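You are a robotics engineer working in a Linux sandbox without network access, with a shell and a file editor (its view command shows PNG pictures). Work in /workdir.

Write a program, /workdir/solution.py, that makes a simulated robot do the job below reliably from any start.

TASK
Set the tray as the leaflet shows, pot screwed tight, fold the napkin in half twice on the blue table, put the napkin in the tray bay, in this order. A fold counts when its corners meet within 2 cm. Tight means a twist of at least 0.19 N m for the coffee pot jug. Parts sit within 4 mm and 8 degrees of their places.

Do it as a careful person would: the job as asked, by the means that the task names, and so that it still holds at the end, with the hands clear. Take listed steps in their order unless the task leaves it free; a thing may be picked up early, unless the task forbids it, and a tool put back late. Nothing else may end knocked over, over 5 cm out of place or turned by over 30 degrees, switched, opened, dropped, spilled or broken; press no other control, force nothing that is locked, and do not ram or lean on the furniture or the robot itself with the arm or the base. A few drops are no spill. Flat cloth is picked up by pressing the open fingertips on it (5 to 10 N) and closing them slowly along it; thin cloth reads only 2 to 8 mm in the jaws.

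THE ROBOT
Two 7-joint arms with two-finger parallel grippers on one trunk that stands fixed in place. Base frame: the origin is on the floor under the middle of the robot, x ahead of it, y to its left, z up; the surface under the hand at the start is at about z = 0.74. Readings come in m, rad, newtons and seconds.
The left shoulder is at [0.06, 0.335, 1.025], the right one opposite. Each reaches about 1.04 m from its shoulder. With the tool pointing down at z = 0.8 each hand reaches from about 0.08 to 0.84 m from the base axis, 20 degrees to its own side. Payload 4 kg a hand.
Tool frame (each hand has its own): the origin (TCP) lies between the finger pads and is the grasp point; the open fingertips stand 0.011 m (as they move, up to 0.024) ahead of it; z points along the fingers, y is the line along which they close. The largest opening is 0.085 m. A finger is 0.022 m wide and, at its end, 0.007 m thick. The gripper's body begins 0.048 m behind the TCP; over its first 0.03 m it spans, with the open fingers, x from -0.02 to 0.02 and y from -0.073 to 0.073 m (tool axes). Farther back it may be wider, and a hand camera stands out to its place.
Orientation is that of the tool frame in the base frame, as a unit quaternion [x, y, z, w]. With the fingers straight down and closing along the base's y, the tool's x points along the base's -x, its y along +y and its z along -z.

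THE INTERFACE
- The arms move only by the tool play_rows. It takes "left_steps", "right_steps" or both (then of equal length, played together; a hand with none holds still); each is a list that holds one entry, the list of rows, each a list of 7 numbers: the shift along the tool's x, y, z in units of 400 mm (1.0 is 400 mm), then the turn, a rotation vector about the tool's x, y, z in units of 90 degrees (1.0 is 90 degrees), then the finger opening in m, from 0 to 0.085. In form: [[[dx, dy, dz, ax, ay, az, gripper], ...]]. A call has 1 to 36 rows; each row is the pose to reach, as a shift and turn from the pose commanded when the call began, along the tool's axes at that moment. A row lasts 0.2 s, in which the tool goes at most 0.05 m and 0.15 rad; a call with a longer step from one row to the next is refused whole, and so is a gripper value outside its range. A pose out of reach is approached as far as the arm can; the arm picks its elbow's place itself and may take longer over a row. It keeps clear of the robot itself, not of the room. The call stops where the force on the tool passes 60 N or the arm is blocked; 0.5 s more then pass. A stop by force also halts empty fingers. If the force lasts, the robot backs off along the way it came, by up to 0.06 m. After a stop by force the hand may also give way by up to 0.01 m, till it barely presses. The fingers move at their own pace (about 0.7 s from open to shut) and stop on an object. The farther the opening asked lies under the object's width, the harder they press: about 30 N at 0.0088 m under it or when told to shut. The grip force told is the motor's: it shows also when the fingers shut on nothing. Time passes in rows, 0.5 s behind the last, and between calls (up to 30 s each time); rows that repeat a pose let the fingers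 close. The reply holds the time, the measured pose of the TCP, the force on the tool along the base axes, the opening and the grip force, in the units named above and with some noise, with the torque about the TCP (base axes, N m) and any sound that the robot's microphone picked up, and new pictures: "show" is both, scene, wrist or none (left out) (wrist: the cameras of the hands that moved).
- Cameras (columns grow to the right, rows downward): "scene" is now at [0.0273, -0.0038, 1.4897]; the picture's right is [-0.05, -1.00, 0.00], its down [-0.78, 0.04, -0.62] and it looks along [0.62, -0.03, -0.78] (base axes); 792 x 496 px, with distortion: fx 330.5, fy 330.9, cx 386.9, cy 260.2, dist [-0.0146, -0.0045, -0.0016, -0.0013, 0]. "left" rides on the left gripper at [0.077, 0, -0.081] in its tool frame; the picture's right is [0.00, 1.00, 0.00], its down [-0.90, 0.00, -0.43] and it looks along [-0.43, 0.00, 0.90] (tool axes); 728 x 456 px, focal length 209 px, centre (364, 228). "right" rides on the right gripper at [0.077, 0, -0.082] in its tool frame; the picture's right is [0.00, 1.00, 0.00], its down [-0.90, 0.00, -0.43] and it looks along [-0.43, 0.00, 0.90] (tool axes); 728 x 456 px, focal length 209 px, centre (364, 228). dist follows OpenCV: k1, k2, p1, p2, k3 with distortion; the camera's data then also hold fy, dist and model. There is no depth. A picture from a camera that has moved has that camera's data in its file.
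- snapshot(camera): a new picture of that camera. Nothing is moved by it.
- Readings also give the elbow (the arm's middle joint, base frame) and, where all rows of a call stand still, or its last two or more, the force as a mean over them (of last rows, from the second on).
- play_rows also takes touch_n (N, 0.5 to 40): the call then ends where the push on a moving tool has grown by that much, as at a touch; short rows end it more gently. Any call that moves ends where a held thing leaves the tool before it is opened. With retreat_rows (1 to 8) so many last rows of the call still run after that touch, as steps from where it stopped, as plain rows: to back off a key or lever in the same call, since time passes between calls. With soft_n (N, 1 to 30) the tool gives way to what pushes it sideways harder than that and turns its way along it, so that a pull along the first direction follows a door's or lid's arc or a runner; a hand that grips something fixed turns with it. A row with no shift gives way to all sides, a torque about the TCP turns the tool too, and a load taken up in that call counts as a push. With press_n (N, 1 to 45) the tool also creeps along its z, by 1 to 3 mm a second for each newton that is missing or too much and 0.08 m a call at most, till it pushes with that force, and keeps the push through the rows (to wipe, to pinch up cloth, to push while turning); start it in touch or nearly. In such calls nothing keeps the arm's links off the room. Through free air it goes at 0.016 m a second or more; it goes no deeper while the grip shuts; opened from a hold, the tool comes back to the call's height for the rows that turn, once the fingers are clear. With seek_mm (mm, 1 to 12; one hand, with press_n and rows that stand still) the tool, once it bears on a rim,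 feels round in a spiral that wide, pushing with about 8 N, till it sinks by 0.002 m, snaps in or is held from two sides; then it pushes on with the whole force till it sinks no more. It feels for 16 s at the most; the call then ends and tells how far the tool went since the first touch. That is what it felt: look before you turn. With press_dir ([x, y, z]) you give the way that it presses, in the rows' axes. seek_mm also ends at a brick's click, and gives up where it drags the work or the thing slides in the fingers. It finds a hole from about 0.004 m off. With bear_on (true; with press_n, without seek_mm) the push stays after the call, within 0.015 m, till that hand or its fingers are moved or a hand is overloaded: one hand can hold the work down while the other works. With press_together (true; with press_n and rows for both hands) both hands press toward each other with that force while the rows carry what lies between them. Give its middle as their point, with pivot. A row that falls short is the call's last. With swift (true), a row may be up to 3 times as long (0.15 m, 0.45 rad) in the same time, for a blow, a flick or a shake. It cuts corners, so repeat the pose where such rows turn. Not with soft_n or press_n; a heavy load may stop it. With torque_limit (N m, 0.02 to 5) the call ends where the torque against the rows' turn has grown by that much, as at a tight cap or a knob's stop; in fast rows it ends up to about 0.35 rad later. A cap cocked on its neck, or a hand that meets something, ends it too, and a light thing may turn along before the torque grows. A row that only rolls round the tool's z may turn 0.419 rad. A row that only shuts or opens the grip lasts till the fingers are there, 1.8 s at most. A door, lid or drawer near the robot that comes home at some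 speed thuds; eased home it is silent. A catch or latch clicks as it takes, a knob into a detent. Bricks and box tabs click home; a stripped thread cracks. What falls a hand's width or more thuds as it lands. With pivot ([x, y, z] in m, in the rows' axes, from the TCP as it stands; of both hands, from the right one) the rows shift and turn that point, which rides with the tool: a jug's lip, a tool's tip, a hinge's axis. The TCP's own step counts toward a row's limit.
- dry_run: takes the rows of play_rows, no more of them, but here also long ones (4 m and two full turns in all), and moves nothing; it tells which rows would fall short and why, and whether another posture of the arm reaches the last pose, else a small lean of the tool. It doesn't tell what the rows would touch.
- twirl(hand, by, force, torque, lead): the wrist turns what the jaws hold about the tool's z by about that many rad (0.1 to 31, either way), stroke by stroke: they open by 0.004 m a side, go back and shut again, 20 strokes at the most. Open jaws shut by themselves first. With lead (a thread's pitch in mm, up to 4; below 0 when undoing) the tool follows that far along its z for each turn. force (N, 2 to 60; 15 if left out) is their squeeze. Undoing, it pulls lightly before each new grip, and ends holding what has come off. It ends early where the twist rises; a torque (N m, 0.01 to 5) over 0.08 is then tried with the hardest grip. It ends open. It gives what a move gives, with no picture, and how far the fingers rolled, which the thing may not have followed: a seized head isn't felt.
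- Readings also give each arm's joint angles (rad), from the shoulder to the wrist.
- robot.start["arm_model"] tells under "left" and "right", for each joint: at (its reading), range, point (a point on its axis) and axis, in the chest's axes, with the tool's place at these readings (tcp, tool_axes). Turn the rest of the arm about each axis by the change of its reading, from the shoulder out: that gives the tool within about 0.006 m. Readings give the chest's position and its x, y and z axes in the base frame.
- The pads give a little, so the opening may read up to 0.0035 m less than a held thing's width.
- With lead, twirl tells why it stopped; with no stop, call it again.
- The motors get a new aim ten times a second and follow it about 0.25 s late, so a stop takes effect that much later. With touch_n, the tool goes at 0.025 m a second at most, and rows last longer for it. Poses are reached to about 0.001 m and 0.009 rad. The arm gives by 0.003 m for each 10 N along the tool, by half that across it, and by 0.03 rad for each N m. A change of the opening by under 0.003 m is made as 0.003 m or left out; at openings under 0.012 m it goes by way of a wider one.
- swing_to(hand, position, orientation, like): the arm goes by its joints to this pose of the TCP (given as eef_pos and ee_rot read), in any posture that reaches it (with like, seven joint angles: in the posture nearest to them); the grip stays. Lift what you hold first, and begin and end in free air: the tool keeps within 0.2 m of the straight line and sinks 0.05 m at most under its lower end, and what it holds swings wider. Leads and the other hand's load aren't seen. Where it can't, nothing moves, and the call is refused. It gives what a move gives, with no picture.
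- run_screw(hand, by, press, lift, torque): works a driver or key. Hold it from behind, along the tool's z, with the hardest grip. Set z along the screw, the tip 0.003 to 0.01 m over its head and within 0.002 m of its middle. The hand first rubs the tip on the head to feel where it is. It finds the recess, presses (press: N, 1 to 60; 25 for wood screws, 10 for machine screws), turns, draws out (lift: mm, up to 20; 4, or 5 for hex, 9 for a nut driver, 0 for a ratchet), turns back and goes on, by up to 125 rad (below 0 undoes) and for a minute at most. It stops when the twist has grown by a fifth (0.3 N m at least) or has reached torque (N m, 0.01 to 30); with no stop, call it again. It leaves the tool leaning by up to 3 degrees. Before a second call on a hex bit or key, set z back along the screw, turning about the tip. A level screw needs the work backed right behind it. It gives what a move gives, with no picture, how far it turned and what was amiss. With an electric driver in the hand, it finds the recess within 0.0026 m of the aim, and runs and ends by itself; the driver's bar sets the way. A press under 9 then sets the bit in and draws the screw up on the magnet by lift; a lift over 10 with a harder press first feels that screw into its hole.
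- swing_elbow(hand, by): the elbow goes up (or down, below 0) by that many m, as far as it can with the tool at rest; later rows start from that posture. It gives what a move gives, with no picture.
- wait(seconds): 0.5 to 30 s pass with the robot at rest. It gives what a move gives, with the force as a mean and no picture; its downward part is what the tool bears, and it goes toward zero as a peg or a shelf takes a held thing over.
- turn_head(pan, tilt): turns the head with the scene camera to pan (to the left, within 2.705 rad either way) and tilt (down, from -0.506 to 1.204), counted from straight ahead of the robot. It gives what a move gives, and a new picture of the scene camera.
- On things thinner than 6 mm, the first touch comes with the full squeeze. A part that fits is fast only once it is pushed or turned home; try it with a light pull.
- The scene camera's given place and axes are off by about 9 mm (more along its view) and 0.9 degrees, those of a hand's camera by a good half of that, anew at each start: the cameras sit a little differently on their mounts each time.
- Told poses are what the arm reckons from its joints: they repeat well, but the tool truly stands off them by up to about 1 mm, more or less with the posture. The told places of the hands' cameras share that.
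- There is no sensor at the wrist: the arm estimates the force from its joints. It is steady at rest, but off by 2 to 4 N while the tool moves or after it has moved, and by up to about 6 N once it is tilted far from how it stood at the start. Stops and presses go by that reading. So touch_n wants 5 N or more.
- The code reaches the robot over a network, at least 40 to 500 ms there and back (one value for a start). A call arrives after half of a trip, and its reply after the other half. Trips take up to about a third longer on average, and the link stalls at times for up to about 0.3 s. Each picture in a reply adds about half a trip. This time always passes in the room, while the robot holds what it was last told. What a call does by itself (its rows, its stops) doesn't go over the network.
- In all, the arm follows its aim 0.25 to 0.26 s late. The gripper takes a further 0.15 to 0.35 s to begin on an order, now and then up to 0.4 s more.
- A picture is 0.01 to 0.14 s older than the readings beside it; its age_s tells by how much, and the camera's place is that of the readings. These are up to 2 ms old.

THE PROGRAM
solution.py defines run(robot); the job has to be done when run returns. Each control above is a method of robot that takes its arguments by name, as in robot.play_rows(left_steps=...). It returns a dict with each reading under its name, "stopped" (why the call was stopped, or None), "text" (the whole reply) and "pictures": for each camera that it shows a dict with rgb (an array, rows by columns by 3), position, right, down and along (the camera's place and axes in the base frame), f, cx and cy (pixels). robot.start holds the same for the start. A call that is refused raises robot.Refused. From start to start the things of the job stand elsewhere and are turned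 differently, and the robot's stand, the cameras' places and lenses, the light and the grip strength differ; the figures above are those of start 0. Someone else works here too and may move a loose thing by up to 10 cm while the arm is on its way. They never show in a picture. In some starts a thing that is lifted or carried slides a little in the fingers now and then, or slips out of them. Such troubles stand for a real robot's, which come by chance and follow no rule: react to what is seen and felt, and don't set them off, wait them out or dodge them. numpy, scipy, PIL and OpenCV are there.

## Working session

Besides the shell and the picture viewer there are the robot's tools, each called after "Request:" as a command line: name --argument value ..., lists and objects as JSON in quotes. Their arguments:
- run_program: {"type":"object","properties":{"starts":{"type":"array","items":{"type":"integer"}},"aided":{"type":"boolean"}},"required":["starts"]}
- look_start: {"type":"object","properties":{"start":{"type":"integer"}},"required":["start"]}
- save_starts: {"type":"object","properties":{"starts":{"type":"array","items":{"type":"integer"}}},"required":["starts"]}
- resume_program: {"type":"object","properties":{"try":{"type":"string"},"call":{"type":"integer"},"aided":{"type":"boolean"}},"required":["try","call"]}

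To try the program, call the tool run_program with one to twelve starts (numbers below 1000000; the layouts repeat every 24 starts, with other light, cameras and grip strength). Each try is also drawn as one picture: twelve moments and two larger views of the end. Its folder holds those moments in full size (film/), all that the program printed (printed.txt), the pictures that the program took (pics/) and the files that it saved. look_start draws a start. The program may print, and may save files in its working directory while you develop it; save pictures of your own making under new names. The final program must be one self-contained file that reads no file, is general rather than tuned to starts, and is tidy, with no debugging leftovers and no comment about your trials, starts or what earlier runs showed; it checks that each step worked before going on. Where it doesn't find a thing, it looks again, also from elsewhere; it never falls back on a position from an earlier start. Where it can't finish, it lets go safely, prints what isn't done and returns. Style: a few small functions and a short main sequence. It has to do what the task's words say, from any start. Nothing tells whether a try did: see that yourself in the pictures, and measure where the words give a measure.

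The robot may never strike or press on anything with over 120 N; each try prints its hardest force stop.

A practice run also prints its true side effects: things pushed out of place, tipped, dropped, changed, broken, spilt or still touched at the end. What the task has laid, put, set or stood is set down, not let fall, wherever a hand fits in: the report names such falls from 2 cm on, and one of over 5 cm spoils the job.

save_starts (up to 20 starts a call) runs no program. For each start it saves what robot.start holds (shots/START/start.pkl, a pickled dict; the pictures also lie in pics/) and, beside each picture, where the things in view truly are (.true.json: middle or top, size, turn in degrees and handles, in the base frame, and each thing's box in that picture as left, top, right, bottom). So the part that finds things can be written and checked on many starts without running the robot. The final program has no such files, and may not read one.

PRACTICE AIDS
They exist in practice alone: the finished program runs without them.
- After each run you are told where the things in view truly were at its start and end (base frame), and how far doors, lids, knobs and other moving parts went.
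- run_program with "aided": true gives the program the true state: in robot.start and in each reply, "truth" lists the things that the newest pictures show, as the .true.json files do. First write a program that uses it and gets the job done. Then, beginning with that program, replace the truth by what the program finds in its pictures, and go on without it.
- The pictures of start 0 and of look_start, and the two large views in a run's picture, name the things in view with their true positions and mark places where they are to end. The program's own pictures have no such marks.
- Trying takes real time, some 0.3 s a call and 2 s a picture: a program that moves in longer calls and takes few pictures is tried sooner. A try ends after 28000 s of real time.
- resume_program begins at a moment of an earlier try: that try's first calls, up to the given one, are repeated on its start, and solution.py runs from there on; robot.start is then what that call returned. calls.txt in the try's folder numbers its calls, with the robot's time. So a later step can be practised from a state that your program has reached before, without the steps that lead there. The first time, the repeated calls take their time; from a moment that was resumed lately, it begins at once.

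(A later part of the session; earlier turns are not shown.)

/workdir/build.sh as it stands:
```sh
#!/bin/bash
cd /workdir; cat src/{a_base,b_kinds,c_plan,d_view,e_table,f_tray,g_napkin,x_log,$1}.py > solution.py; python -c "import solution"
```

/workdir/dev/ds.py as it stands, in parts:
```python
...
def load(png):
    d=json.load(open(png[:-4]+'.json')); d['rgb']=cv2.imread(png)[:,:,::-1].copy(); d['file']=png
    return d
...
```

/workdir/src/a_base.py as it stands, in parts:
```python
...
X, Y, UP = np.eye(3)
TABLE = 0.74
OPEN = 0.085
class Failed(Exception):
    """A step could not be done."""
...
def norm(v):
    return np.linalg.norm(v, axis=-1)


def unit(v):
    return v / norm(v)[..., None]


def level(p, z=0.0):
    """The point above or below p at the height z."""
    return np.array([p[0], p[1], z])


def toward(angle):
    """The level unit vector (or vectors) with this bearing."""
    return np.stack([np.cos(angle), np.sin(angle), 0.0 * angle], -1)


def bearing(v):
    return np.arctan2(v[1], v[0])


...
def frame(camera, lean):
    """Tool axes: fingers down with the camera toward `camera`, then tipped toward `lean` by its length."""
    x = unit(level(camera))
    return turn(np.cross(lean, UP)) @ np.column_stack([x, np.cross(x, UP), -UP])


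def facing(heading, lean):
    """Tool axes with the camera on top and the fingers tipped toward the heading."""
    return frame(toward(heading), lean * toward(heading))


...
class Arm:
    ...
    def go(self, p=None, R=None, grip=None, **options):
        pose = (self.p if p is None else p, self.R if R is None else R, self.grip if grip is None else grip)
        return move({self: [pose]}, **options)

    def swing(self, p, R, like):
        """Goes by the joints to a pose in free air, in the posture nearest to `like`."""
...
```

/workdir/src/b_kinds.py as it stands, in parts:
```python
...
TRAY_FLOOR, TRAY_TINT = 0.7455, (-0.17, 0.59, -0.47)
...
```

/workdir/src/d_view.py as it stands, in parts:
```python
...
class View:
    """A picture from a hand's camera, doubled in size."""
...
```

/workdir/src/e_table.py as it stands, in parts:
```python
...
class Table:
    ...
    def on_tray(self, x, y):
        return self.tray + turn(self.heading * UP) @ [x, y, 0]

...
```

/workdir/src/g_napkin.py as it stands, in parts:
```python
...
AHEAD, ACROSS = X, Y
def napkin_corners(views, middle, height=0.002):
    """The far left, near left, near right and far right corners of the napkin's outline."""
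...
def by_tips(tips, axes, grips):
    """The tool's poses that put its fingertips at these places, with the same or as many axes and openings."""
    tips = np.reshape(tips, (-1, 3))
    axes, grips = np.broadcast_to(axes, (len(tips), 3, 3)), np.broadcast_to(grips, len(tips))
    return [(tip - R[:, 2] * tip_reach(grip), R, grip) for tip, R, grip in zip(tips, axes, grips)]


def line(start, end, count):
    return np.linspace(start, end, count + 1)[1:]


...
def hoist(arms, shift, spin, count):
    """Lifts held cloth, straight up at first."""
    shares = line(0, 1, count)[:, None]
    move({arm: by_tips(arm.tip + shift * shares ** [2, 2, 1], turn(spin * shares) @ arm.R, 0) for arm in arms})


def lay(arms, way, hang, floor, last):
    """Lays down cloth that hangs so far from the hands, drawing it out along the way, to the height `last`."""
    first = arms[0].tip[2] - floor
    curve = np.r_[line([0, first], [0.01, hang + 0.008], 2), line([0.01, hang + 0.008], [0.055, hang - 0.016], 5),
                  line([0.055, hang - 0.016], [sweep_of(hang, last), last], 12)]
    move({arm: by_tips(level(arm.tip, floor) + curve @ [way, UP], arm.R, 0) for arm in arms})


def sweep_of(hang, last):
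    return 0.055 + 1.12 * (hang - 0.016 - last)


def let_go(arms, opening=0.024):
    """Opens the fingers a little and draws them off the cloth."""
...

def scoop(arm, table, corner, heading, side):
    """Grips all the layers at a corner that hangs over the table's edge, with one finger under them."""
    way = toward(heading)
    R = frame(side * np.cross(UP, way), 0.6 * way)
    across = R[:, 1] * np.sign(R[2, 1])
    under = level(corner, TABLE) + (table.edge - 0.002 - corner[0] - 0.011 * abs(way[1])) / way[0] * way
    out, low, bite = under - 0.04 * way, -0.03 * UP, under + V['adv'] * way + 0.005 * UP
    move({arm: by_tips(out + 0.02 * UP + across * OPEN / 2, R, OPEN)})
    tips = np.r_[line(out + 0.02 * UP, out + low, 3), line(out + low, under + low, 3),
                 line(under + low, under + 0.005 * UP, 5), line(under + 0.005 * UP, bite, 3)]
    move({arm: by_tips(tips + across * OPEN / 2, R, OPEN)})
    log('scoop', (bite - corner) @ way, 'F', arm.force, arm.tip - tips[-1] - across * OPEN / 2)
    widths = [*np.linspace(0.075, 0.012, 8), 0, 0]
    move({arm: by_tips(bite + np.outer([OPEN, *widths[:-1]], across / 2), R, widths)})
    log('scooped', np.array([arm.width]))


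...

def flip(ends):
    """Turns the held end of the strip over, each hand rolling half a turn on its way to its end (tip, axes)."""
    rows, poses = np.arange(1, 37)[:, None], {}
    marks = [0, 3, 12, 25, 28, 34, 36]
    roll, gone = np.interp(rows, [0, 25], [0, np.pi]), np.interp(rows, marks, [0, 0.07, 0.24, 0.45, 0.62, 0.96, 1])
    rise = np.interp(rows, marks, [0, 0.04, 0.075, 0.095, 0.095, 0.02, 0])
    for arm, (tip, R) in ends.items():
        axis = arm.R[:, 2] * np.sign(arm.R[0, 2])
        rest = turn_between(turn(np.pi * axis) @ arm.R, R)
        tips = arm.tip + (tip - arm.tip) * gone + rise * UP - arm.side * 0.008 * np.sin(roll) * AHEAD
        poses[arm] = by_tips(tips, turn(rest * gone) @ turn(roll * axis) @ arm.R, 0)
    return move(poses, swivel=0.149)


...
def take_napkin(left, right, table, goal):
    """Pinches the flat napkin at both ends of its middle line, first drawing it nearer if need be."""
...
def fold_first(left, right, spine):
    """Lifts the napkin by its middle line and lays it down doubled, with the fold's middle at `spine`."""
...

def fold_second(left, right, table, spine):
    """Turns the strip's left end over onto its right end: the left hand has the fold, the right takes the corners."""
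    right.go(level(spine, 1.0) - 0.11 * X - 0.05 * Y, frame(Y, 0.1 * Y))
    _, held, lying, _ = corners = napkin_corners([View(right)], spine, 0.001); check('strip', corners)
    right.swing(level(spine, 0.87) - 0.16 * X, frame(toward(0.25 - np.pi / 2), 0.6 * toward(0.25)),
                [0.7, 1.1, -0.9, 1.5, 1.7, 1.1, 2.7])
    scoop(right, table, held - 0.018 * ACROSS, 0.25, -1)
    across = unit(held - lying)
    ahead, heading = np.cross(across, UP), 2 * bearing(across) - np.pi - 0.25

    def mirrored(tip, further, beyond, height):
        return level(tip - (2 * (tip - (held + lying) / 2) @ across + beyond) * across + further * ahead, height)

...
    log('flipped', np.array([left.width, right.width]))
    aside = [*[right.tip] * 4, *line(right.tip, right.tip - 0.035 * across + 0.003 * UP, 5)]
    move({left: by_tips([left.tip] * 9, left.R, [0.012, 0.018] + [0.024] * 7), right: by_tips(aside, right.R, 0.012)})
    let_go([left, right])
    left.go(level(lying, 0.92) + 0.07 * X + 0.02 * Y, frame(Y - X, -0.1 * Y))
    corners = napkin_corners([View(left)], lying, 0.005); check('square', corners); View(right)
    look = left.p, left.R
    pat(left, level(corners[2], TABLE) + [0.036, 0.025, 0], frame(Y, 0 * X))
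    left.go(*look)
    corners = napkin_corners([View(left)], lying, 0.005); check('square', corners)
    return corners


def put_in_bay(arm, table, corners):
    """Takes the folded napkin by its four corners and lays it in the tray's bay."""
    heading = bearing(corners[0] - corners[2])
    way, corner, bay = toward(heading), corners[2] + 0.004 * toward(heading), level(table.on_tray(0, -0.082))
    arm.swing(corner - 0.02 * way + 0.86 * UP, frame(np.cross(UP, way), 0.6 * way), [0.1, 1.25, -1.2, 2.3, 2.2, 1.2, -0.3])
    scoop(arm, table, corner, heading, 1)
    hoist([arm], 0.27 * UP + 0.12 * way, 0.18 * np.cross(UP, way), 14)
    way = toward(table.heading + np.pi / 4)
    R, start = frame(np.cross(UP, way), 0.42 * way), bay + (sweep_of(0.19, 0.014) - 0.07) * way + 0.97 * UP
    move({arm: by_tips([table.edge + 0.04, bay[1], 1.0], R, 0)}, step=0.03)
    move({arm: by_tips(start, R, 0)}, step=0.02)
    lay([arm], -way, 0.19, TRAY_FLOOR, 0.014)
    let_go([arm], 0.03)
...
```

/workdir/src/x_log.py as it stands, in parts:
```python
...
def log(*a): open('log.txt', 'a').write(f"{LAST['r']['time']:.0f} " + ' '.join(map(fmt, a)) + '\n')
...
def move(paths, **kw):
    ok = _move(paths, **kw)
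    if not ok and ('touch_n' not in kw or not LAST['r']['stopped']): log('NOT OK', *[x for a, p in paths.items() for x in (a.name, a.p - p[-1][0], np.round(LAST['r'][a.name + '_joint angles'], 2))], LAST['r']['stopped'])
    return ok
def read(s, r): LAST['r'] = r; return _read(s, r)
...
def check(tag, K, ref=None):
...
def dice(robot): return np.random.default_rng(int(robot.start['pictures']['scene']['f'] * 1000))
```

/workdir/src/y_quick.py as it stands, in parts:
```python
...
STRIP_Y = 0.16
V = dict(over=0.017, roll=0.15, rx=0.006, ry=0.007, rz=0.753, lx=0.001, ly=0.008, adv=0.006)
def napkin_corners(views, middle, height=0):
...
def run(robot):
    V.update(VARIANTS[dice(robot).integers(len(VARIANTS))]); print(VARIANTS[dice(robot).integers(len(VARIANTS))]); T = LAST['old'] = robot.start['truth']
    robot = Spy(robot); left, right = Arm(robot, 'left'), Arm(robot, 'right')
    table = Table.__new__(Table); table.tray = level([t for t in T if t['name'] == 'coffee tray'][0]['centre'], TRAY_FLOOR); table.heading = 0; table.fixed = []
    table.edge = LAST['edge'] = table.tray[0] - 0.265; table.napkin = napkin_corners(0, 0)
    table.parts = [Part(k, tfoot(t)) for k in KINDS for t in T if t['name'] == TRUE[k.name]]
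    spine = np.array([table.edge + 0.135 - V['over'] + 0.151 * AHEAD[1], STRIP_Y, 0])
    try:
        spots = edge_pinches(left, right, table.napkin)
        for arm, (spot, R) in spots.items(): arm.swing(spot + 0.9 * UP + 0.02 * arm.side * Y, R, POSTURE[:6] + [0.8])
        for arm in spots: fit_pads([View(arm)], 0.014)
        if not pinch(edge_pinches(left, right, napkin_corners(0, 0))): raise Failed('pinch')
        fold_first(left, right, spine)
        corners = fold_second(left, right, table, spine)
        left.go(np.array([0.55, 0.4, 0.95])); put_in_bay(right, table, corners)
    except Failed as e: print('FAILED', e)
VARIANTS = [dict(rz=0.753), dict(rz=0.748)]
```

```bash
cd /workdir && grep -l -i "left the tool" runs/03[89]*/* runs/04[01]*/* 2>/dev/null | head; for d in runs/038_start* runs/039_start*; do echo == $d; grep -i -E -A3 "left the|slip|FAIL" $d/printed.txt $d/log.txt 2>/dev/null | cut -c1-260 | head -12; done | head -70; echo; for d in runs/040_start* runs/041_start*; do echo -n "$d: "; grep -E "^[0-9]+ +held" $d/log.txt | awk '{printf "%s ", $0}' | cut -c1-10; echo; done | head -3; grep -E "ERR find_held|held" runs/041_start96/log.txt | cut -c1-170
```

```text
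runs/038_start0/printed.txt
runs/039_start2/printed.txt
runs/039_start9/printed.txt
runs/040_start5/printed.txt
runs/041_start96/log.txt
== runs/038_start0
runs/038_start0/printed.txt:NOT OK [('right', array([0.   , 0.001, 0.005]))] stopped in row 6 (right hand): the held thing left the tool; the commanded pose is now the measured one [array([ 0.08,  1.  , -0.48,  1.08,  0.55,  0.76, -0.25])]
runs/038_start0/printed.txt-held boiler [34.57 103.66 -35.29] w -0.0094
runs/038_start0/printed.txt-down boiler high -0.004 F [0.3 -0.2 -0.7]
runs/038_start0/printed.txt-MOVED boiler 0.111
== runs/038_start10
== runs/038_start13
== runs/038_start2
runs/038_start2/printed.txt:FAILED the jug is not in its place
== runs/039_start0
== runs/039_start10
runs/039_start10/printed.txt:FAILED the bowl lid is not in its place
== runs/039_start13
== runs/039_start2
runs/039_start2/printed.txt:NOT OK [('right', array([-0.177,  0.057, -0.003]))] stopped in row 6 (right hand): the held thing left the tool; the commanded pose is now the measured one [array([ 0.28,  0.63, -0.58,  1.61,  0.48,  0.84, -0.42])]
runs/039_start2/printed.txt-MOVED jug 0.223
runs/039_start2/printed.txt-NOT OK [('right', array([ 0.003, -0.002,  0.008]))] None [array([ 0.24,  1.07, -0.58,  0.72,  0.51,  1.44,  0.66])]
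runs/039_start2/printed.txt-NOT OK [('right', array([-0.001,  0.007,  0.008]))] None [array([ 0.32,  1.02, -0.26,  0.74,  0.21,  1.38, -1.27])]
--
runs/039_start2/printed.txt:NOT OK [('right', array([ 0.   , -0.001, -0.002]))] stopped in row 4 (right hand): the held thing left the tool; the commanded pose is now the measured one [array([ 0.25,  1.2 , -0.49,  0.87,  0.13,  0.62,  0.61])]
runs/039_start2/printed.txt-MOVED jug 0.022
== runs/039_start3
== runs/039_start9
runs/039_start9/printed.txt:NOT OK [('right', array([-0.182,  0.269,  0.138]))] stopped in row 5 (right hand): the held thing left the tool; the commanded pose is now the measured one [array([ 0.64,  0.75, -0.23,  1.14,  0.22,  0.97, -0.19])]
runs/039_start9/printed.txt-MOVED sugar bowl 0.246
runs/039_start9/printed.txt:FAILED the sugar bowl is not in its place

runs/040_start1: 44 held bo

runs/040_start11: 42 held bo
56   held boiler 0.321 [-1.5 1.3 0] tray 0.2814
56     ERR find_held boiler [0.2 0.6 0.7] tilt 0 0 true-tray [51 138 26.5] tray [-0 0.6 0]
89   held funnel 0.3852 [-21.9 -12.5 0] tray 0.3628
89     ERR find_held funnel [-0.3 0.2 0.6] tilt 0 0 true-tray [52 138 76] tray [0.2 -0.4 0]
100   held funnel 0.3761 [-22.2 -9.4 0] tray 0.314
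100     ERR find_held funnel [0.8 0.4 1] tilt 0 0 true-tray [52 138 33] tray [0.3 -0.8 0]
109   held funnel 0.3617 [16.4 -0.7 0] tray 0.3271
109     ERR find_held funnel [1 0.3 0.5] tilt 0 0 true-tray [51 139 32] tray [0.4 -0.3 0]
138   held gasket 0.3622 [-4.6 22.7 0] tray 0.3175
138     ERR find_held gasket [-0.3 0.5 -0.7] tilt 0 1 true-tray [52 138 80.5] tray [0.4 -0.9 0]
169   held jug 0.4079 [0 0 0] tray 0.2205
169     ERR find_held jug [0 0.5 0.6] tilt 0 0 true-tray [52.7 139.5 81.5] tray [-0 -1.1 0] handle 71 71
350 NOT OK right [-0.129 0.041 -0.112] [0.27 0.82 -0.23 1.47 0.27 0.57 -0.14] stopped in row 9 (right hand): the held thing left the tool; the commanded pose is now the m
```

```bash
cd /workdir && grep -i -B2 -A8 "left the" runs/040_start5/printed.txt | cut -c1-200; sed -n '/^3[3-9][0-9] /p' runs/041_start96/log.txt | cut -c1-200; echo; cut -c1-150 runs/039_start10/printed.txt | tail -22; python - <<'E'
import json,glob
for d in ['038_start0','039_start2','039_start9','040_start5','041_start96','039_start10']:
    try: R=json.load(open(f'runs/{d}/rec.json'))
    except Exception as e: print(d,'no rec'); continue
    seen=set()
    for r in R:
        for t in r['truth']:
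            if t.get('tilt',0)>8:
                k=(t['name'],t['tilt'])
                if k not in seen: seen.add(k); print(d,round(r['t']),t['name'],t['tilt'],t['centre'])
E
```

```text
NOT OK 41.1 [('right', array([0.006, 0.028, 0.009]))] stopped in row 9 (right hand): the held thing left the tool; the commanded pose is now the measured one [array([-0.02,  0.83, -0.46,  1.44,  0.55,
LOST boiler from [ 0.7   -0.075  0.74 ] hand [ 0.675 -0.185  0.838] now [0.682, -0.191, 0.788] tilt 17
SLID boiler [-4.   1.3 -4. ]
NOT OK 135.5 [('right', array([-0.069,  0.094, -0.116]))] stopped in row 4 (right hand): the held thing left the tool; the commanded pose is now the measured one [array([ 0.13,  0.8 , -0.41,  1.55,  0
LOST pot lid from [ 0.603 -0.097  0.74 ] hand [ 0.6   -0.119  0.817] now [0.601, -0.098, 0.757] tilt 0
NOT OK 211.3 [('right', array([-0.1  , -0.126,  0.001]))] stopped in row 11 (right hand): the held thing left the tool; the commanded pose is now the measured one [array([ 0.03,  0.46,  0.  ,  2.3 ,  
LOST cup from [ 0.455 -0.478  0.74 ] hand [ 0.455 -0.328  0.816] now [0.462, -0.352, 0.762] tilt 0
331 stroke 0.25 1.205 -0.8863 w 0.0709 F [2 -0.7 -0.3] T [-0.27 -0.26 -0.18] -0.26 rise -0.0001
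333   fit jug 0.3639
333     ERR find jug [-0.1 -0.3 -0.5] tilt 0 0 true-tray [52 137.8 57.5] tray [-0 -1.1 0] handle 2 1
340   fit pot lid 0.4738
340     ERR find pot lid [0.5 0.1 0] tilt 0 0 true-tray [-14 262 -5.5] tray [-0 -1.1 0]
347 grip pot lid lean 0.3 h 0.5236 0.3491 w 0.0015 True
350 NOT OK right [-0.129 0.041 -0.112] [0.27 0.82 -0.23 1.47 0.27 0.57 -0.14] stopped in row 9 (right hand): the held thing left the tool; the commanded pose is now the measured one
364   search pot lid 0.0703 [0.524 -0.158 0.74]
381   search pot lid 0.1335 [0.528 -0.156 0.746]
381   fit pot lid 0.2427
381     ERR search pot lid [-0.129 -0.118 -0.005] tilt 0 30 true-tray [-60 212 7.5] tray [-0 -1.1 0]
381 off pot lid [-0.241 -0.043 -0.119]
389   fit pot lid 0.2117
389     ERR find pot lid [-0.128 -0.116 -0.005] tilt 0 30 true-tray [-60 212 7.5] tray [-0 -1.1 0]
396 grip pot lid lean 0.3 h 0.3491 0.3491 w 0.0152 True

NOT OK [('right', array([-0.   , -0.003, -0.016]))] None [array([ 0.08,  1.07, -0.34,  0.68,  0.31,  1.43, -0.5 ])]
FAILED the bowl lid is not in its placeTraceback (most recent call last):
  File "<stdin>", line 10, in <module>
KeyError: 't'
```

```bash
cd /workdir && python - <<'E'
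import json,glob
for d in ['038_start0','039_start2','039_start9','040_start5','041_start96','039_start10']:
    try: R=json.load(open(f'runs/{d}/rec.json'))
    except Exception as e: print(d,'no rec'); continue
    seen=set()
    for i,r in enumerate(R):
        for t in r['truth']:
            if t.get('tilt',0)>8:
                k=(t['name'],t['tilt'])
                if k not in seen: seen.add(k); print(d,i,r.get('tag'),t['name'],t['tilt'],t['centre'],t['size'])
print(t)
E
cut -c1-170 runs/039_start10/printed.txt | tail -12; cat dev/ds.py dev/off.py; ls runs/041_start96/pics | grep png | tail -16
```

```text
039_start2 20 held jug coffee pot jug 84 [0.453, -0.059, 0.769] [0.112, 0.073, 0.07]
039_start2 24 held jug coffee pot jug 79 [0.666, -0.074, 0.869] [0.112, 0.073, 0.07]
039_start2 32 find pot lid coffee pot lid 13 [0.761, 0.094, 0.821] [0.072, 0.072, 0.034]
039_start9 30 held sugar bowl blue sugar bowl 163 [0.572, 0.044, 0.764] [0.05, 0.05, 0.036]
039_start9 33 held sugar bowl blue sugar bowl 164 [0.739, -0.136, 0.785] [0.05, 0.05, 0.036]
039_start9 34 find sugar bowl blue sugar bowl 166 [0.737, -0.135, 0.769] [0.05, 0.05, 0.036]
039_start9 37 find sugar bowl blue sugar bowl 167 [0.737, -0.136, 0.769] [0.05, 0.05, 0.036]
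040_start5 11 lost coffee pot boiler 17 [0.682, -0.191, 0.788] [0.071, 0.071, 0.064]
041_start96 30 look_around coffee pot lid 30 [0.66, -0.038, 0.77] [0.072, 0.072, 0.034]
{'name': 'coffee tray leaflet', 'centre': [0.912, -0.403, 0.873], 'size': [0.42, 0.193, 0.265], 'yaw': -88.0, 'tilt': 0, 'foot_top_z': [0.74, 1.005]}
NOT OK [('right', array([-0.   , -0.003, -0.016]))] None [array([ 0.08,  1.07, -0.34,  0.68,  0.31,  1.43, -0.5 ])]
FAILED the bowl lid is not in its place
"""dataset: recorded snapshots with truth"""
import json,glob,cv2,numpy as np,os
def load(png):
    d=json.load(open(png[:-4]+'.json')); d['rgb']=cv2.imread(png)[:,:,::-1].copy(); d['file']=png
    return d
def records(run):
    R=json.load(open(run+'/rec.json')); J=[(f,json.load(open(f))) for f in sorted(glob.glob(run+'/pics/*.json')) if not f.endswith('true.json') and '/000_' not in f]
    out=[];k=0
    for r in R:
        for i in range(k,len(J)):
            f,j=J[i]
            if f.endswith(r['cam']+'.json') and np.allclose(j['position'],r['position'],atol=2e-4): r['png']=f[:-5]+'.png'; k=i+1; out.append(r); break
    return out
RUNS=sorted(glob.glob('runs/03[89]_start*')+glob.glob('runs/040_start*'))
if __name__=='__main__':
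    for r in RUNS: R=records(r); print(r,len(R),len(json.load(open(r+'/rec.json'))))
    print(open(R[0]['png'][:-4]+'.json').read()); print(R[0]['truth'][0]); print([ (r['tag'],r['png'][-13:-10]) for r in R])
"""offline harness: runs src code on recorded pictures"""
import sys,pickle; sys.path.insert(0,'/workdir/dev')
from ds import *; from mont import mont
def src(*names):
    g={}
    for n in names: exec(compile(open(f'/workdir/src/{n}.py').read(),n,'exec'),g)
    return g
class FakeArm:
    def __init__(s,name): s.name=name; s.shift,s.twist=np.zeros((2,3)); s.robot=s; s.side=1 if name=='left' else -1
    def snapshot(s,camera): return {'pictures':{camera:s.pic}}
    def at(s,r): s.pic=load(r['png']); s.p=np.array(r['p']); s.R=np.array(r['R']); s.width=r['w']; return s
NAMES={'coffee pot boiler':'boiler','coffee funnel':'funnel','filter gasket':'gasket','coffee pot jug':'jug','coffee pot lid':'pot lid','blue sugar bowl':'sugar bowl','sugar bowl lid':'bowl lid','demitasse':'cup'}
def tfoot(t):
    p=np.array(t['centre'])-[0,0,t['size'][2]/2]; a=np.radians(t['yaw'])
    return p-0.010*np.array([np.cos(a),np.sin(a),0]) if 'jug' in t['name'] else p
def tparts(r): return [(NAMES[t['name']],tfoot(t),t) for t in r['truth'] if t['name'] in NAMES]
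def arms(run):
    A={n:FakeArm(n) for n in('left','right')}
    f=run+'/cal.pkl'
    if os.path.exists(f):
        for n,m in pickle.load(open(f,'rb')).items(): A[n].shift,A[n].twist=m
    return A
def mm(x,d=0): return '['+' '.join(f'{v*1e3:.{d}f}' for v in np.ravel(x))+']'
163_right.png
171_right.png
173_right.png
175_right.png
178_right.png
180_right.png
182_right.png
184_right.png
191_right.png
193_right.png
196_right.png
198_right.png
200_right.png
202_right.png
204_right.png
207_right.png
```

```bash
cd /workdir && python - <<'E'
s=open('src/g_napkin.py').read()
a=s.index('def scoop(')
s=s[:a]+'''def scoop(arm, table, corner, heading, side, layers):
    """Grips all the layers at a corner that hangs over the table's edge, with one finger under them."""
    way = toward(heading)
    R = frame(side * np.cross(UP, way), 0.6 * way)
    across = R[:, 1] * np.sign(R[2, 1])
    under = level(corner, TABLE) + (table.edge - 0.002 - corner[0] - 0.011 * abs(way[1])) / way[0] * way
    out, low, high, half = under - 0.045 * way, -0.03 * UP, 0.005 * UP, across * OPEN / 2
    move({arm: by_tips(out + 0.02 * UP + half, R, OPEN)})
    for further in (0, 0.005, 0.01):
        bite = under + high + (0.002 + 0.002 * layers + further) * way
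        tips = np.r_[line(arm.tip - half, out + low, 3), line(out + low, under + low, 3),
                     line(under + low, under + high, 5), line(under + high, bite, 3)]
        move({arm: by_tips(tips + half, R, OPEN)})
        log('scoop', (bite - corner) @ way, 'F', arm.force, arm.tip - tips[-1] - across * OPEN / 2)
        widths = [*np.linspace(0.075, 0.012, 8), 0, 0]
        move({arm: by_tips(bite + np.outer([OPEN, *widths[:-1]], across / 2), R, widths)})
        log('scooped', np.array([arm.width]))
        if arm.width > 0.00073 * layers:
            return
        move({arm: by_tips(bite + np.outer(widths[::-1], across / 2), R, widths[::-1]) + by_tips(under + high + half, R, OPEN)})
    raise Failed("the napkin's corners could not be gripped")


def pat(arm, spot, R):
    """Presses the folded napkin flat near its corners, lightly and with closed fingertips."""
    move({arm: by_tips([spot + 0.06 * UP, spot + 0.02 * UP], R, 0)})
    move({arm: by_tips(spot + 0.003 * UP, R, 0)}, step=0.006)
    arm.go(press_n=4)
    log('pat', arm.tip - spot, arm.force)
    arm.go(arm.p + 0.04 * UP, step=0.01)


def check_size(corners, depth, width, what):
    sides = norm(corners - np.roll(corners, -1, 0))
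    if abs(sides - [depth, width] * 2).max() > 0.035:
        raise Failed(what)


'''+s[s.index('def flip('):]
a=s.index('def fold_second(')
s=s[:a]+'''def fold_second(left, right, table, spine):
    """Turns the strip's left end over onto its right end: the left hand has the fold, the right takes the corners."""
    right.go(level(spine, 1.0) - 0.11 * X - 0.05 * Y, frame(Y, 0.1 * Y))
    _, held, lying, _ = corners = napkin_corners([View(right)], spine, 0.001); check('strip', corners)
    right.swing(level(spine, 0.87) - 0.16 * X, frame(toward(0.25 - np.pi / 2), 0.6 * toward(0.25)),
                [0.7, 1.1, -0.9, 1.5, 1.7, 1.1, 2.7])
    scoop(right, table, held - 0.018 * ACROSS, 0.25, -1, 2)
    across = unit(held - lying)
    ahead, heading = np.cross(across, UP), 2 * bearing(across) - np.pi - 0.25

    def mirrored(tip, further, beyond, height):
        return level(tip - (2 * (tip - (held + lying) / 2) @ across + beyond) * across + further * ahead, height)

    flip({left: (mirrored(left.tip, V['lx'], V['ly'], 0.756), frame(across, -0.25 * ahead)),
          right: (mirrored(right.tip, V['rx'], V['ry'], V['rz']), frame(toward(heading + np.pi / 2), 0.6 * toward(heading)))})
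    log('flipped', np.array([left.width, right.width]))
    aside = [*[right.tip] * 4, *line(right.tip, right.tip - 0.035 * across + 0.003 * UP, 5)]
    move({left: by_tips([left.tip] * 9, left.R, [0.012, 0.018] + [0.024] * 7), right: by_tips(aside, right.R, 0.012)})
    let_go([left, right])
    left.go(np.array([0.55, 0.4, 0.95]))
    lookout = level(lying, 0.9) + 0.07 * X, frame(Y, 0.1 * X)
    right.go(*lookout); check('square', napkin_corners([View(right)], lying, 0.005))
    pat(right, np.array([table.edge + 0.018, lying[1] + 0.025, TABLE]), frame(Y, 0 * X))
    right.go(*lookout)
    corners = napkin_corners([View(right)], lying, 0.002); check('square', corners)
    check_size(corners, 0.145, 0.145, "the napkin's second fold has gone awry")
    return corners


def put_in_bay(arm, table, corners):
    """Takes the folded napkin by its four corners and lays it in the tray's bay."""
    heading = bearing(corners[0] - corners[2])
    way, bay = toward(heading), level(table.on_tray(0, -0.082))
    arm.swing(corners[2] - 0.02 * way + 0.86 * UP, frame(np.cross(UP, way), 0.6 * way), [0.1, 1.25, -1.2, 2.3, 2.2, 1.2, -0.3])
    scoop(arm, table, corners[2], heading, 1, 4)
    hoist([arm], 0.27 * UP + 0.12 * way, 0.18 * np.cross(UP, way), 14)
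    way = toward(table.heading + np.pi / 4)
    R, start = frame(np.cross(UP, way), 0.42 * way), bay + (sweep_of(0.19, 0.014) - 0.07) * way + 0.97 * UP
    move({arm: by_tips([table.edge + 0.04, bay[1], 1.0], R, 0)}, step=0.03)
    move({arm: by_tips(start, R, 0)}, step=0.02)
    lay([arm], -way, 0.19, TRAY_FLOOR, 0.014)
    let_go([arm], 0.03)
    arm.go(bay - 0.07 * X + 0.95 * UP, facing(0, 0.2), OPEN)
    corners = napkin_corners([View(arm)], bay, 0.014); check('bay', corners, bay)
    pat(arm, level(corners[2], TRAY_FLOOR) + 0.035 * way, facing(0, 0.1))
    arm.go(bay - 0.07 * X + 0.95 * UP, facing(0, 0.2), OPEN)
    corners = napkin_corners([View(arm)], bay, 0.014); check('bay', corners, bay)


def serve_napkin(left, right, table):
    spine = np.array([table.edge + 0.135 - V['over'], max(table.tray[1] + 0.36, 0.16), 0])
    take_napkin(left, right, table, spine + 0.06 * X + 0.01 * Y)
    fold_first(left, right, spine)
    put_in_bay(right, table, fold_second(left, right, table, spine))


'''
open('src/g_napkin.py','w').write(s)
q=open('src/y_quick.py').read()
import re
q=q.replace("V = dict(over=0.017, roll=0.15, rx=0.006, ry=0.007, rz=0.753, lx=0.001, ly=0.008, adv=0.006)","V = dict(over=0.021, roll=0.15, rx=0.006, ry=0.007, rz=0.754, lx=0.001, ly=0.008)")
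q=re.sub(r"VARIANTS = .*","VARIANTS = [dict()]",q).replace("left.go(np.array([0.55, 0.4, 0.95])); ","").replace("print(VARIANTS[dice(robot).integers(len(VARIANTS))]);","")
open('src/y_quick.py','w').write(q)
E
./build.sh y_quick
```

```text
(no output)
```

Request:
run_program --starts '[139,147,149,163,173,187,197,211]' --aided true

```text
start 139: the program ran to its end; ended at 136 s after 47 calls; force stops 0; side effects: none; picture: runs/045_start139/film.png
truly, at the start (base frame, m): coffee pot boiler middle [0.836, -0.073, 0.772], turned -102.0 degrees; coffee funnel middle [0.496, -0.315, 0.779], turned -97.0 degrees; filter gasket middle [0.487, -0.384, 0.762], turned -97.0 degrees; coffee pot lid middle [0.714, -0.078, 0.757], turned -68.0 degrees; demitasse middle [0.477, -0.476, 0.762], turned 150.0 degrees; demitasse middle [0.617, -0.626, 0.762], turned 51.0 degrees; blue sugar bowl middle [0.471, -0.034, 0.758], turned -80.0 degrees; sugar bowl lid middle [0.579, -0.07, 0.755], turned -172.0 degrees; coffee pot jug middle [0.487, -0.141, 0.775], turned 89.0 degrees; napkin middle [0.606, 0.219, 0.74], its own corners [[0.447, 0.374, 0.741], [0.452, 0.072, 0.741], [0.755, 0.07, 0.741], [0.751, 0.372, 0.742]], 100% lying open; blue table top [0.765, -0.1, 0.74], turned -90.0 degrees; tray bay top [0.67, -0.432, 0.745], turned -90.0 degrees; funnel rest middle [0.491, -0.35, 0.759], turned -97.0 degrees; coffee tray middle [0.67, -0.35, 0.75], turned -90.0 degrees
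truly, at the end (base frame, m): coffee pot boiler middle [0.836, -0.073, 0.772], turned -102.0 degrees; coffee funnel middle [0.496, -0.315, 0.779], turned -97.0 degrees; filter gasket middle [0.487, -0.384, 0.762], turned -97.0 degrees; coffee pot lid middle [0.714, -0.078, 0.757], turned -68.0 degrees; demitasse middle [0.477, -0.476, 0.762], turned 150.0 degrees; demitasse middle [0.617, -0.626, 0.762], turned 51.0 degrees; blue sugar bowl middle [0.471, -0.034, 0.758], turned -80.0 degrees; sugar bowl lid middle [0.579, -0.07, 0.755], turned -172.0 degrees; coffee pot jug middle [0.487, -0.141, 0.775], turned 89.0 degrees; napkin middle [0.666, -0.434, 0.753], its own corners [[0.593, -0.513, 0.748], [0.595, -0.503, 0.748], [0.601, -0.502, 0.747], [0.601, -0.507, 0.75]], 25% lying open; blue table top [0.765, -0.1, 0.74], turned -90.0 degrees; tray bay top [0.67, -0.432, 0.745], turned -90.0 degrees; coffee tray middle [0.67, -0.35, 0.75], turned -90.0 degrees; funnel rest middle [0.491, -0.35, 0.759], turned -97.0 degrees
square 12 g[-3 5 5][-6 6 3] | square 13 g[-3 5 5][-6 6 3] | bay 13  | bay 13  |

start 147: the program ran to its end; ended at 150 s after 47 calls; force stops 0; side effects: none; picture: runs/045_start147/film.png
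truly, at the start (base frame, m): coffee pot boiler middle [0.829, -0.125, 0.772], turned -115.0 degrees; coffee funnel middle [0.52, -0.388, 0.779], turned -96.0 degrees; filter gasket middle [0.512, -0.458, 0.762], turned -96.0 degrees; coffee pot lid middle [0.722, -0.093, 0.757], turned -93.0 degrees; demitasse middle [0.642, -0.683, 0.762], turned 11.0 degrees; demitasse middle [0.537, -0.553, 0.762], turned 161.0 degrees; blue sugar bowl middle [0.548, -0.074, 0.758], turned -85.0 degrees; sugar bowl lid middle [0.624, -0.128, 0.755], turned -107.0 degrees; coffee pot jug middle [0.529, -0.2, 0.775], turned 96.0 degrees; napkin middle [0.677, 0.186, 0.74], its own corners [[0.57, 0.38, 0.741], [0.487, 0.089, 0.741], [0.778, 0.001, 0.741], [0.86, 0.291, 0.742]], 100% lying open; blue table top [0.815, -0.15, 0.74], turned -90.0 degrees; tray bay top [0.72, -0.482, 0.745], turned -90.0 degrees; funnel rest middle [0.516, -0.423, 0.759], turned -96.0 degrees; coffee tray middle [0.72, -0.4, 0.75], turned -90.0 degrees
truly, at the end (base frame, m): coffee pot boiler middle [0.829, -0.125, 0.772], turned -115.0 degrees; coffee funnel middle [0.52, -0.388, 0.779], turned -96.0 degrees; filter gasket middle [0.512, -0.458, 0.762], turned -96.0 degrees; coffee pot lid middle [0.722, -0.093, 0.757], turned -93.0 degrees; demitasse middle [0.642, -0.683, 0.762], turned 11.0 degrees; demitasse middle [0.537, -0.553, 0.762], turned 161.0 degrees; blue sugar bowl middle [0.548, -0.074, 0.758], turned -85.0 degrees; sugar bowl lid middle [0.624, -0.128, 0.755], turned -107.0 degrees; coffee pot jug middle [0.529, -0.2, 0.775], turned 96.0 degrees; napkin middle [0.715, -0.483, 0.751], its own corners [[0.637, -0.545, 0.748], [0.641, -0.545, 0.748], [0.648, -0.542, 0.747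], [0.648, -0.553, 0.751]], 26% lying open; blue table top [0.815, -0.15, 0.74], turned -90.0 degrees; tray bay top [0.72, -0.482, 0.745], turned -90.0 degrees; coffee tray middle [0.72, -0.4, 0.75], turned -90.0 degrees; funnel rest middle [0.516, -0.423, 0.759], turned -96.0 degrees; coffee tray leaflet middle [1.0, -0.43, 0.873], turned -102.0 degrees
square 14 g[-4 4 5][-6 7 1] | square 18 g[-4 4 5][-6 7 1] | bay 13  | bay 13  |

start 149: the program ran to its end; ended at 131 s after 47 calls; force stops 0; side effects: none; picture: runs/045_start149/film.png
truly, at the start (base frame, m): coffee pot boiler middle [0.7, -0.075, 0.772], turned -90.0 degrees; coffee funnel middle [0.425, -0.244, 0.779], turned -86.0 degrees; filter gasket middle [0.43, -0.314, 0.762], turned -86.0 degrees; coffee pot lid middle [0.603, -0.097, 0.757], turned -91.0 degrees; demitasse middle [0.455, -0.478, 0.762], turned -108.0 degrees; demitasse middle [0.472, -0.63, 0.762], turned 56.0 degrees; blue sugar bowl middle [0.847, -0.047, 0.758], turned 162.0 degrees; sugar bowl lid middle [0.548, -0.012, 0.755], turned -84.0 degrees; coffee pot jug middle [0.41, -0.106, 0.775], turned 100.0 degrees; napkin middle [0.571, 0.205, 0.74], its own corners [[0.374, 0.306, 0.741], [0.467, 0.019, 0.741], [0.758, 0.107, 0.741], [0.664, 0.394, 0.742]], 100% lying open; tray bay top [0.62, -0.432, 0.745], turned -90.0 degrees; funnel rest middle [0.427, -0.279, 0.759], turned -86.0 degrees; coffee tray middle [0.62, -0.35, 0.75], turned -90.0 degrees
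truly, at the end (base frame, m): coffee pot boiler middle [0.7, -0.075, 0.772], turned -90.0 degrees; coffee funnel middle [0.425, -0.244, 0.779], turned -86.0 degrees; filter gasket middle [0.43, -0.314, 0.762], turned -86.0 degrees; coffee pot lid middle [0.603, -0.097, 0.757], turned -91.0 degrees; demitasse middle [0.455, -0.478, 0.762], turned -108.0 degrees; demitasse middle [0.472, -0.63, 0.762], turned 56.0 degrees; blue sugar bowl middle [0.847, -0.047, 0.758], turned 162.0 degrees; sugar bowl lid middle [0.548, -0.012, 0.755], turned -84.0 degrees; coffee pot jug middle [0.41, -0.106, 0.775], turned 100.0 degrees; napkin middle [0.62, -0.439, 0.752], its own corners [[0.546, -0.515, 0.747], [0.546, -0.503, 0.748], [0.55, -0.502, 0.747], [0.553, -0.506, 0.752]], 26% lying open; blue table top [0.715, -0.1, 0.74], turned -90.0 degrees; tray bay top [0.62, -0.432, 0.745], turned -90.0 degrees; coffee tray middle [0.62, -0.35, 0.75], turned -90.0 degrees; funnel rest middle [0.427, -0.279, 0.759], turned -86.0 degrees; coffee tray leaflet middle [0.889, -0.34, 0.873], turned -96.0 degrees
square 14 g[-3 5 6][-6 6 1] | square 14 g[-3 5 6][-6 6 1] | bay 13  | bay 13  |

start 163: the program ran to its end; ended at 119 s after 47 calls; force stops 0; side effects: none; picture: runs/045_start163/film.png
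truly, at the start (base frame, m): coffee pot boiler middle [0.836, -0.073, 0.772], turned -102.0 degrees; coffee funnel middle [0.496, -0.315, 0.779], turned -97.0 degrees; filter gasket middle [0.487, -0.384, 0.762], turned -97.0 degrees; coffee pot lid middle [0.714, -0.078, 0.757], turned -68.0 degrees; demitasse middle [0.477, -0.476, 0.762], turned 150.0 degrees; demitasse middle [0.616, -0.626, 0.762], turned 51.0 degrees; blue sugar bowl middle [0.471, -0.034, 0.758], turned -80.0 degrees; sugar bowl lid middle [0.579, -0.07, 0.755], turned -172.0 degrees; coffee pot jug middle [0.487, -0.141, 0.775], turned 89.0 degrees; napkin middle [0.606, 0.219, 0.74], its own corners [[0.447, 0.374, 0.741], [0.452, 0.071, 0.741], [0.755, 0.07, 0.741], [0.751, 0.372, 0.742]], 100% lying open; blue table top [0.765, -0.1, 0.74], turned -90.0 degrees; tray bay top [0.67, -0.432, 0.745], turned -90.0 degrees; funnel rest middle [0.491, -0.35, 0.759], turned -97.0 degrees; coffee tray middle [0.67, -0.35, 0.75], turned -90.0 degrees
truly, at the end (base frame, m): coffee pot boiler middle [0.836, -0.073, 0.772], turned -102.0 degrees; coffee funnel middle [0.496, -0.315, 0.779], turned -97.0 degrees; filter gasket middle [0.487, -0.384, 0.762], turned -97.0 degrees; coffee pot lid middle [0.714, -0.078, 0.757], turned -68.0 degrees; demitasse middle [0.477, -0.476, 0.762], turned 150.0 degrees; demitasse middle [0.616, -0.626, 0.762], turned 51.0 degrees; blue sugar bowl middle [0.471, -0.034, 0.758], turned -80.0 degrees; sugar bowl lid middle [0.579, -0.07, 0.755], turned -172.0 degrees; coffee pot jug middle [0.487, -0.141, 0.775], turned 89.0 degrees; napkin middle [0.669, -0.432, 0.75], its own corners [[0.595, -0.51, 0.748], [0.593, -0.497, 0.748], [0.604, -0.497, 0.747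], [0.602, -0.5, 0.752]], 27% lying open; blue table top [0.765, -0.1, 0.74], turned -90.0 degrees; tray bay top [0.67, -0.432, 0.745], turned -90.0 degrees; coffee tray middle [0.67, -0.35, 0.75], turned -90.0 degrees; funnel rest middle [0.491, -0.35, 0.759], turned -97.0 degrees
square 20 g[-6 7 4][-5 8 4] | square 18 g[-6 7 4][-5 8 4] | bay 15  | bay 15  |

start 173: the program ran to its end; ended at 132 s after 47 calls; force stops 0; side effects: none; picture: runs/045_start173/film.png
truly, at the start (base frame, m): coffee pot boiler middle [0.7, -0.075, 0.772], turned -90.0 degrees; coffee funnel middle [0.425, -0.244, 0.779], turned -86.0 degrees; filter gasket middle [0.43, -0.314, 0.762], turned -86.0 degrees; coffee pot lid middle [0.603, -0.097, 0.757], turned -91.0 degrees; demitasse middle [0.455, -0.478, 0.762], turned -108.0 degrees; demitasse middle [0.472, -0.629, 0.762], turned 56.0 degrees; blue sugar bowl middle [0.847, -0.047, 0.758], turned 162.0 degrees; sugar bowl lid middle [0.548, -0.012, 0.755], turned -84.0 degrees; coffee pot jug middle [0.41, -0.106, 0.775], turned 100.0 degrees; napkin middle [0.571, 0.205, 0.74], its own corners [[0.374, 0.306, 0.741], [0.467, 0.019, 0.741], [0.758, 0.108, 0.741], [0.664, 0.395, 0.742]], 100% lying open; blue table top [0.715, -0.1, 0.74], turned -90.0 degrees; tray bay top [0.62, -0.432, 0.745], turned -90.0 degrees; funnel rest middle [0.427, -0.279, 0.759], turned -86.0 degrees; coffee tray middle [0.62, -0.35, 0.75], turned -90.0 degrees
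truly, at the end (base frame, m): coffee pot boiler middle [0.7, -0.075, 0.772], turned -90.0 degrees; coffee funnel middle [0.425, -0.244, 0.779], turned -86.0 degrees; filter gasket middle [0.43, -0.314, 0.762], turned -86.0 degrees; coffee pot lid middle [0.603, -0.097, 0.757], turned -91.0 degrees; demitasse middle [0.455, -0.478, 0.762], turned -108.0 degrees; demitasse middle [0.472, -0.629, 0.762], turned 56.0 degrees; blue sugar bowl middle [0.847, -0.047, 0.758], turned 162.0 degrees; sugar bowl lid middle [0.548, -0.012, 0.755], turned -84.0 degrees; coffee pot jug middle [0.41, -0.106, 0.775], turned 100.0 degrees; napkin middle [0.617, -0.437, 0.754], its own corners [[0.541, -0.516, 0.747], [0.547, -0.503, 0.747], [0.553, -0.504, 0.747], [0.55, -0.506, 0.751]], 25% lying open; blue table top [0.715, -0.1, 0.74], turned -90.0 degrees; tray bay top [0.62, -0.432, 0.745], turned -90.0 degrees; coffee tray middle [0.62, -0.35, 0.75], turned -90.0 degrees; funnel rest middle [0.427, -0.279, 0.759], turned -86.0 degrees; coffee tray leaflet middle [0.889, -0.34, 0.873], turned -96.0 degrees
square 11 g[-2 5 6][-5 6 4] | square 13 g[-2 5 6][-5 6 4] | bay 16  | bay 16  |

start 187: the program ran to its end; ended at 154 s after 53 calls; force stops 0; side effects: none; picture: runs/045_start187/film.png
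truly, at the start (base frame, m): coffee pot boiler middle [0.836, -0.073, 0.772], turned -102.0 degrees; coffee funnel middle [0.496, -0.315, 0.779], turned -97.0 degrees; filter gasket middle [0.487, -0.384, 0.762], turned -97.0 degrees; coffee pot lid middle [0.714, -0.078, 0.757], turned -68.0 degrees; demitasse middle [0.477, -0.476, 0.762], turned 150.0 degrees; demitasse middle [0.616, -0.626, 0.762], turned 51.0 degrees; blue sugar bowl middle [0.471, -0.034, 0.758], turned -80.0 degrees; sugar bowl lid middle [0.579, -0.07, 0.755], turned -172.0 degrees; coffee pot jug middle [0.487, -0.141, 0.775], turned 89.0 degrees; napkin middle [0.606, 0.219, 0.74], its own corners [[0.447, 0.374, 0.741], [0.452, 0.071, 0.741], [0.755, 0.07, 0.741], [0.751, 0.372, 0.742]], 100% lying open; blue table top [0.765, -0.1, 0.74], turned -90.0 degrees; tray bay top [0.67, -0.432, 0.745], turned -90.0 degrees; funnel rest middle [0.491, -0.35, 0.759], turned -97.0 degrees; coffee tray middle [0.67, -0.35, 0.75], turned -90.0 degrees
truly, at the end (base frame, m): coffee pot boiler middle [0.836, -0.073, 0.772], turned -102.0 degrees; coffee funnel middle [0.496, -0.315, 0.779], turned -97.0 degrees; filter gasket middle [0.487, -0.384, 0.762], turned -97.0 degrees; coffee pot lid middle [0.714, -0.078, 0.757], turned -68.0 degrees; demitasse middle [0.477, -0.476, 0.762], turned 150.0 degrees; demitasse middle [0.616, -0.626, 0.762], turned 51.0 degrees; blue sugar bowl middle [0.471, -0.034, 0.758], turned -80.0 degrees; sugar bowl lid middle [0.579, -0.07, 0.755], turned -172.0 degrees; coffee pot jug middle [0.487, -0.141, 0.775], turned 89.0 degrees; napkin middle [0.656, -0.442, 0.757], its own corners [[0.58, -0.508, 0.747], [0.582, -0.48, 0.747], [0.602, -0.487, 0.747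], [0.568, -0.485, 0.752]], 24% lying open; blue table top [0.765, -0.1, 0.74], turned -90.0 degrees; tray bay top [0.67, -0.432, 0.745], turned -90.0 degrees; coffee tray middle [0.67, -0.35, 0.75], turned -90.0 degrees; funnel rest middle [0.491, -0.35, 0.759], turned -97.0 degrees
square 20 g[-5 6 5][-5 7 4] | square 20 g[-5 6 5][-5 7 4] | bay 27  | bay 34  |

start 197: the program ran to its end; ended at 144 s after 47 calls; force stops 0; side effects: none; picture: runs/045_start197/film.png
truly, at the start (base frame, m): coffee pot boiler middle [0.7, -0.075, 0.772], turned -90.0 degrees; coffee funnel middle [0.425, -0.244, 0.779], turned -86.0 degrees; filter gasket middle [0.43, -0.314, 0.762], turned -86.0 degrees; coffee pot lid middle [0.603, -0.097, 0.757], turned -91.0 degrees; demitasse middle [0.455, -0.478, 0.762], turned -108.0 degrees; demitasse middle [0.472, -0.629, 0.762], turned 56.0 degrees; blue sugar bowl middle [0.847, -0.047, 0.758], turned 162.0 degrees; sugar bowl lid middle [0.548, -0.012, 0.755], turned -84.0 degrees; coffee pot jug middle [0.41, -0.106, 0.775], turned 100.0 degrees; napkin middle [0.571, 0.205, 0.74], its own corners [[0.374, 0.306, 0.741], [0.467, 0.019, 0.741], [0.758, 0.108, 0.741], [0.664, 0.395, 0.742]], 100% lying open; blue table top [0.715, -0.1, 0.74], turned -90.0 degrees; tray bay top [0.62, -0.432, 0.745], turned -90.0 degrees; coffee tray middle [0.62, -0.35, 0.75], turned -90.0 degrees; funnel rest middle [0.427, -0.279, 0.759], turned -86.0 degrees; coffee tray leaflet middle [0.889, -0.34, 0.873], turned -96.0 degrees
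truly, at the end (base frame, m): coffee pot boiler middle [0.7, -0.075, 0.772], turned -90.0 degrees; coffee funnel middle [0.425, -0.244, 0.779], turned -86.0 degrees; filter gasket middle [0.43, -0.314, 0.762], turned -86.0 degrees; coffee pot lid middle [0.603, -0.097, 0.757], turned -91.0 degrees; demitasse middle [0.455, -0.478, 0.762], turned -108.0 degrees; demitasse middle [0.472, -0.629, 0.762], turned 56.0 degrees; blue sugar bowl middle [0.847, -0.047, 0.758], turned 162.0 degrees; sugar bowl lid middle [0.548, -0.012, 0.755], turned -84.0 degrees; coffee pot jug middle [0.41, -0.106, 0.775], turned 100.0 degrees; napkin middle [0.615, -0.433, 0.753], its own corners [[0.542, -0.515, 0.747], [0.541, -0.498, 0.748], [0.545, -0.5, 0.747], [0.552, -0.505, 0.751]], 26% lying open; blue table top [0.715, -0.1, 0.74], turned -90.0 degrees; tray bay top [0.62, -0.432, 0.745], turned -90.0 degrees; coffee tray middle [0.62, -0.35, 0.75], turned -90.0 degrees; funnel rest middle [0.427, -0.279, 0.759], turned -86.0 degrees; coffee tray leaflet middle [0.889, -0.34, 0.873], turned -96.0 degrees
square 17 g[-3 5 5][-6 6 1] | square 15 g[-3 5 5][-6 6 1] | bay 17  | bay 17  |

start 211: the program ran to its end; ended at 132 s after 47 calls; force stops 0; side effects: none; picture: runs/045_start211/film.png
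truly, at the start (base frame, m): coffee pot boiler middle [0.836, -0.073, 0.772], turned -102.0 degrees; coffee funnel middle [0.496, -0.315, 0.779], turned -97.0 degrees; filter gasket middle [0.487, -0.384, 0.762], turned -97.0 degrees; coffee pot lid middle [0.714, -0.078, 0.757], turned -68.0 degrees; demitasse middle [0.477, -0.476, 0.762], turned 150.0 degrees; demitasse middle [0.616, -0.626, 0.762], turned 51.0 degrees; blue sugar bowl middle [0.471, -0.034, 0.758], turned -80.0 degrees; sugar bowl lid middle [0.579, -0.07, 0.755], turned -172.0 degrees; coffee pot jug middle [0.487, -0.141, 0.775], turned 89.0 degrees; napkin middle [0.606, 0.219, 0.74], its own corners [[0.447, 0.374, 0.741], [0.452, 0.071, 0.741], [0.755, 0.07, 0.741], [0.751, 0.372, 0.742]], 100% lying open; blue table top [0.765, -0.1, 0.74], turned -90.0 degrees; tray bay top [0.67, -0.432, 0.745], turned -90.0 degrees; funnel rest middle [0.491, -0.35, 0.759], turned -97.0 degrees; coffee tray middle [0.67, -0.35, 0.75], turned -90.0 degrees
truly, at the end (base frame, m): coffee pot boiler middle [0.836, -0.073, 0.772], turned -102.0 degrees; coffee funnel middle [0.496, -0.315, 0.779], turned -97.0 degrees; filter gasket middle [0.487, -0.384, 0.762], turned -97.0 degrees; coffee pot lid middle [0.714, -0.078, 0.757], turned -68.0 degrees; demitasse middle [0.477, -0.476, 0.762], turned 150.0 degrees; demitasse middle [0.616, -0.626, 0.762], turned 51.0 degrees; blue sugar bowl middle [0.471, -0.034, 0.758], turned -80.0 degrees; sugar bowl lid middle [0.579, -0.07, 0.755], turned -172.0 degrees; coffee pot jug middle [0.487, -0.141, 0.775], turned 89.0 degrees; napkin middle [0.67, -0.432, 0.754], its own corners [[0.594, -0.511, 0.747], [0.595, -0.5, 0.747], [0.605, -0.495, 0.747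], [0.599, -0.5, 0.752]], 24% lying open; blue table top [0.765, -0.1, 0.74], turned -90.0 degrees; tray bay top [0.67, -0.432, 0.745], turned -90.0 degrees; coffee tray middle [0.67, -0.35, 0.75], turned -90.0 degrees; funnel rest middle [0.491, -0.35, 0.759], turned -97.0 degrees
square 11 g[-5 4 4][-5 7 1] | square 12 g[-5 4 4][-5 7 1] | bay 19  | bay 19  |
```

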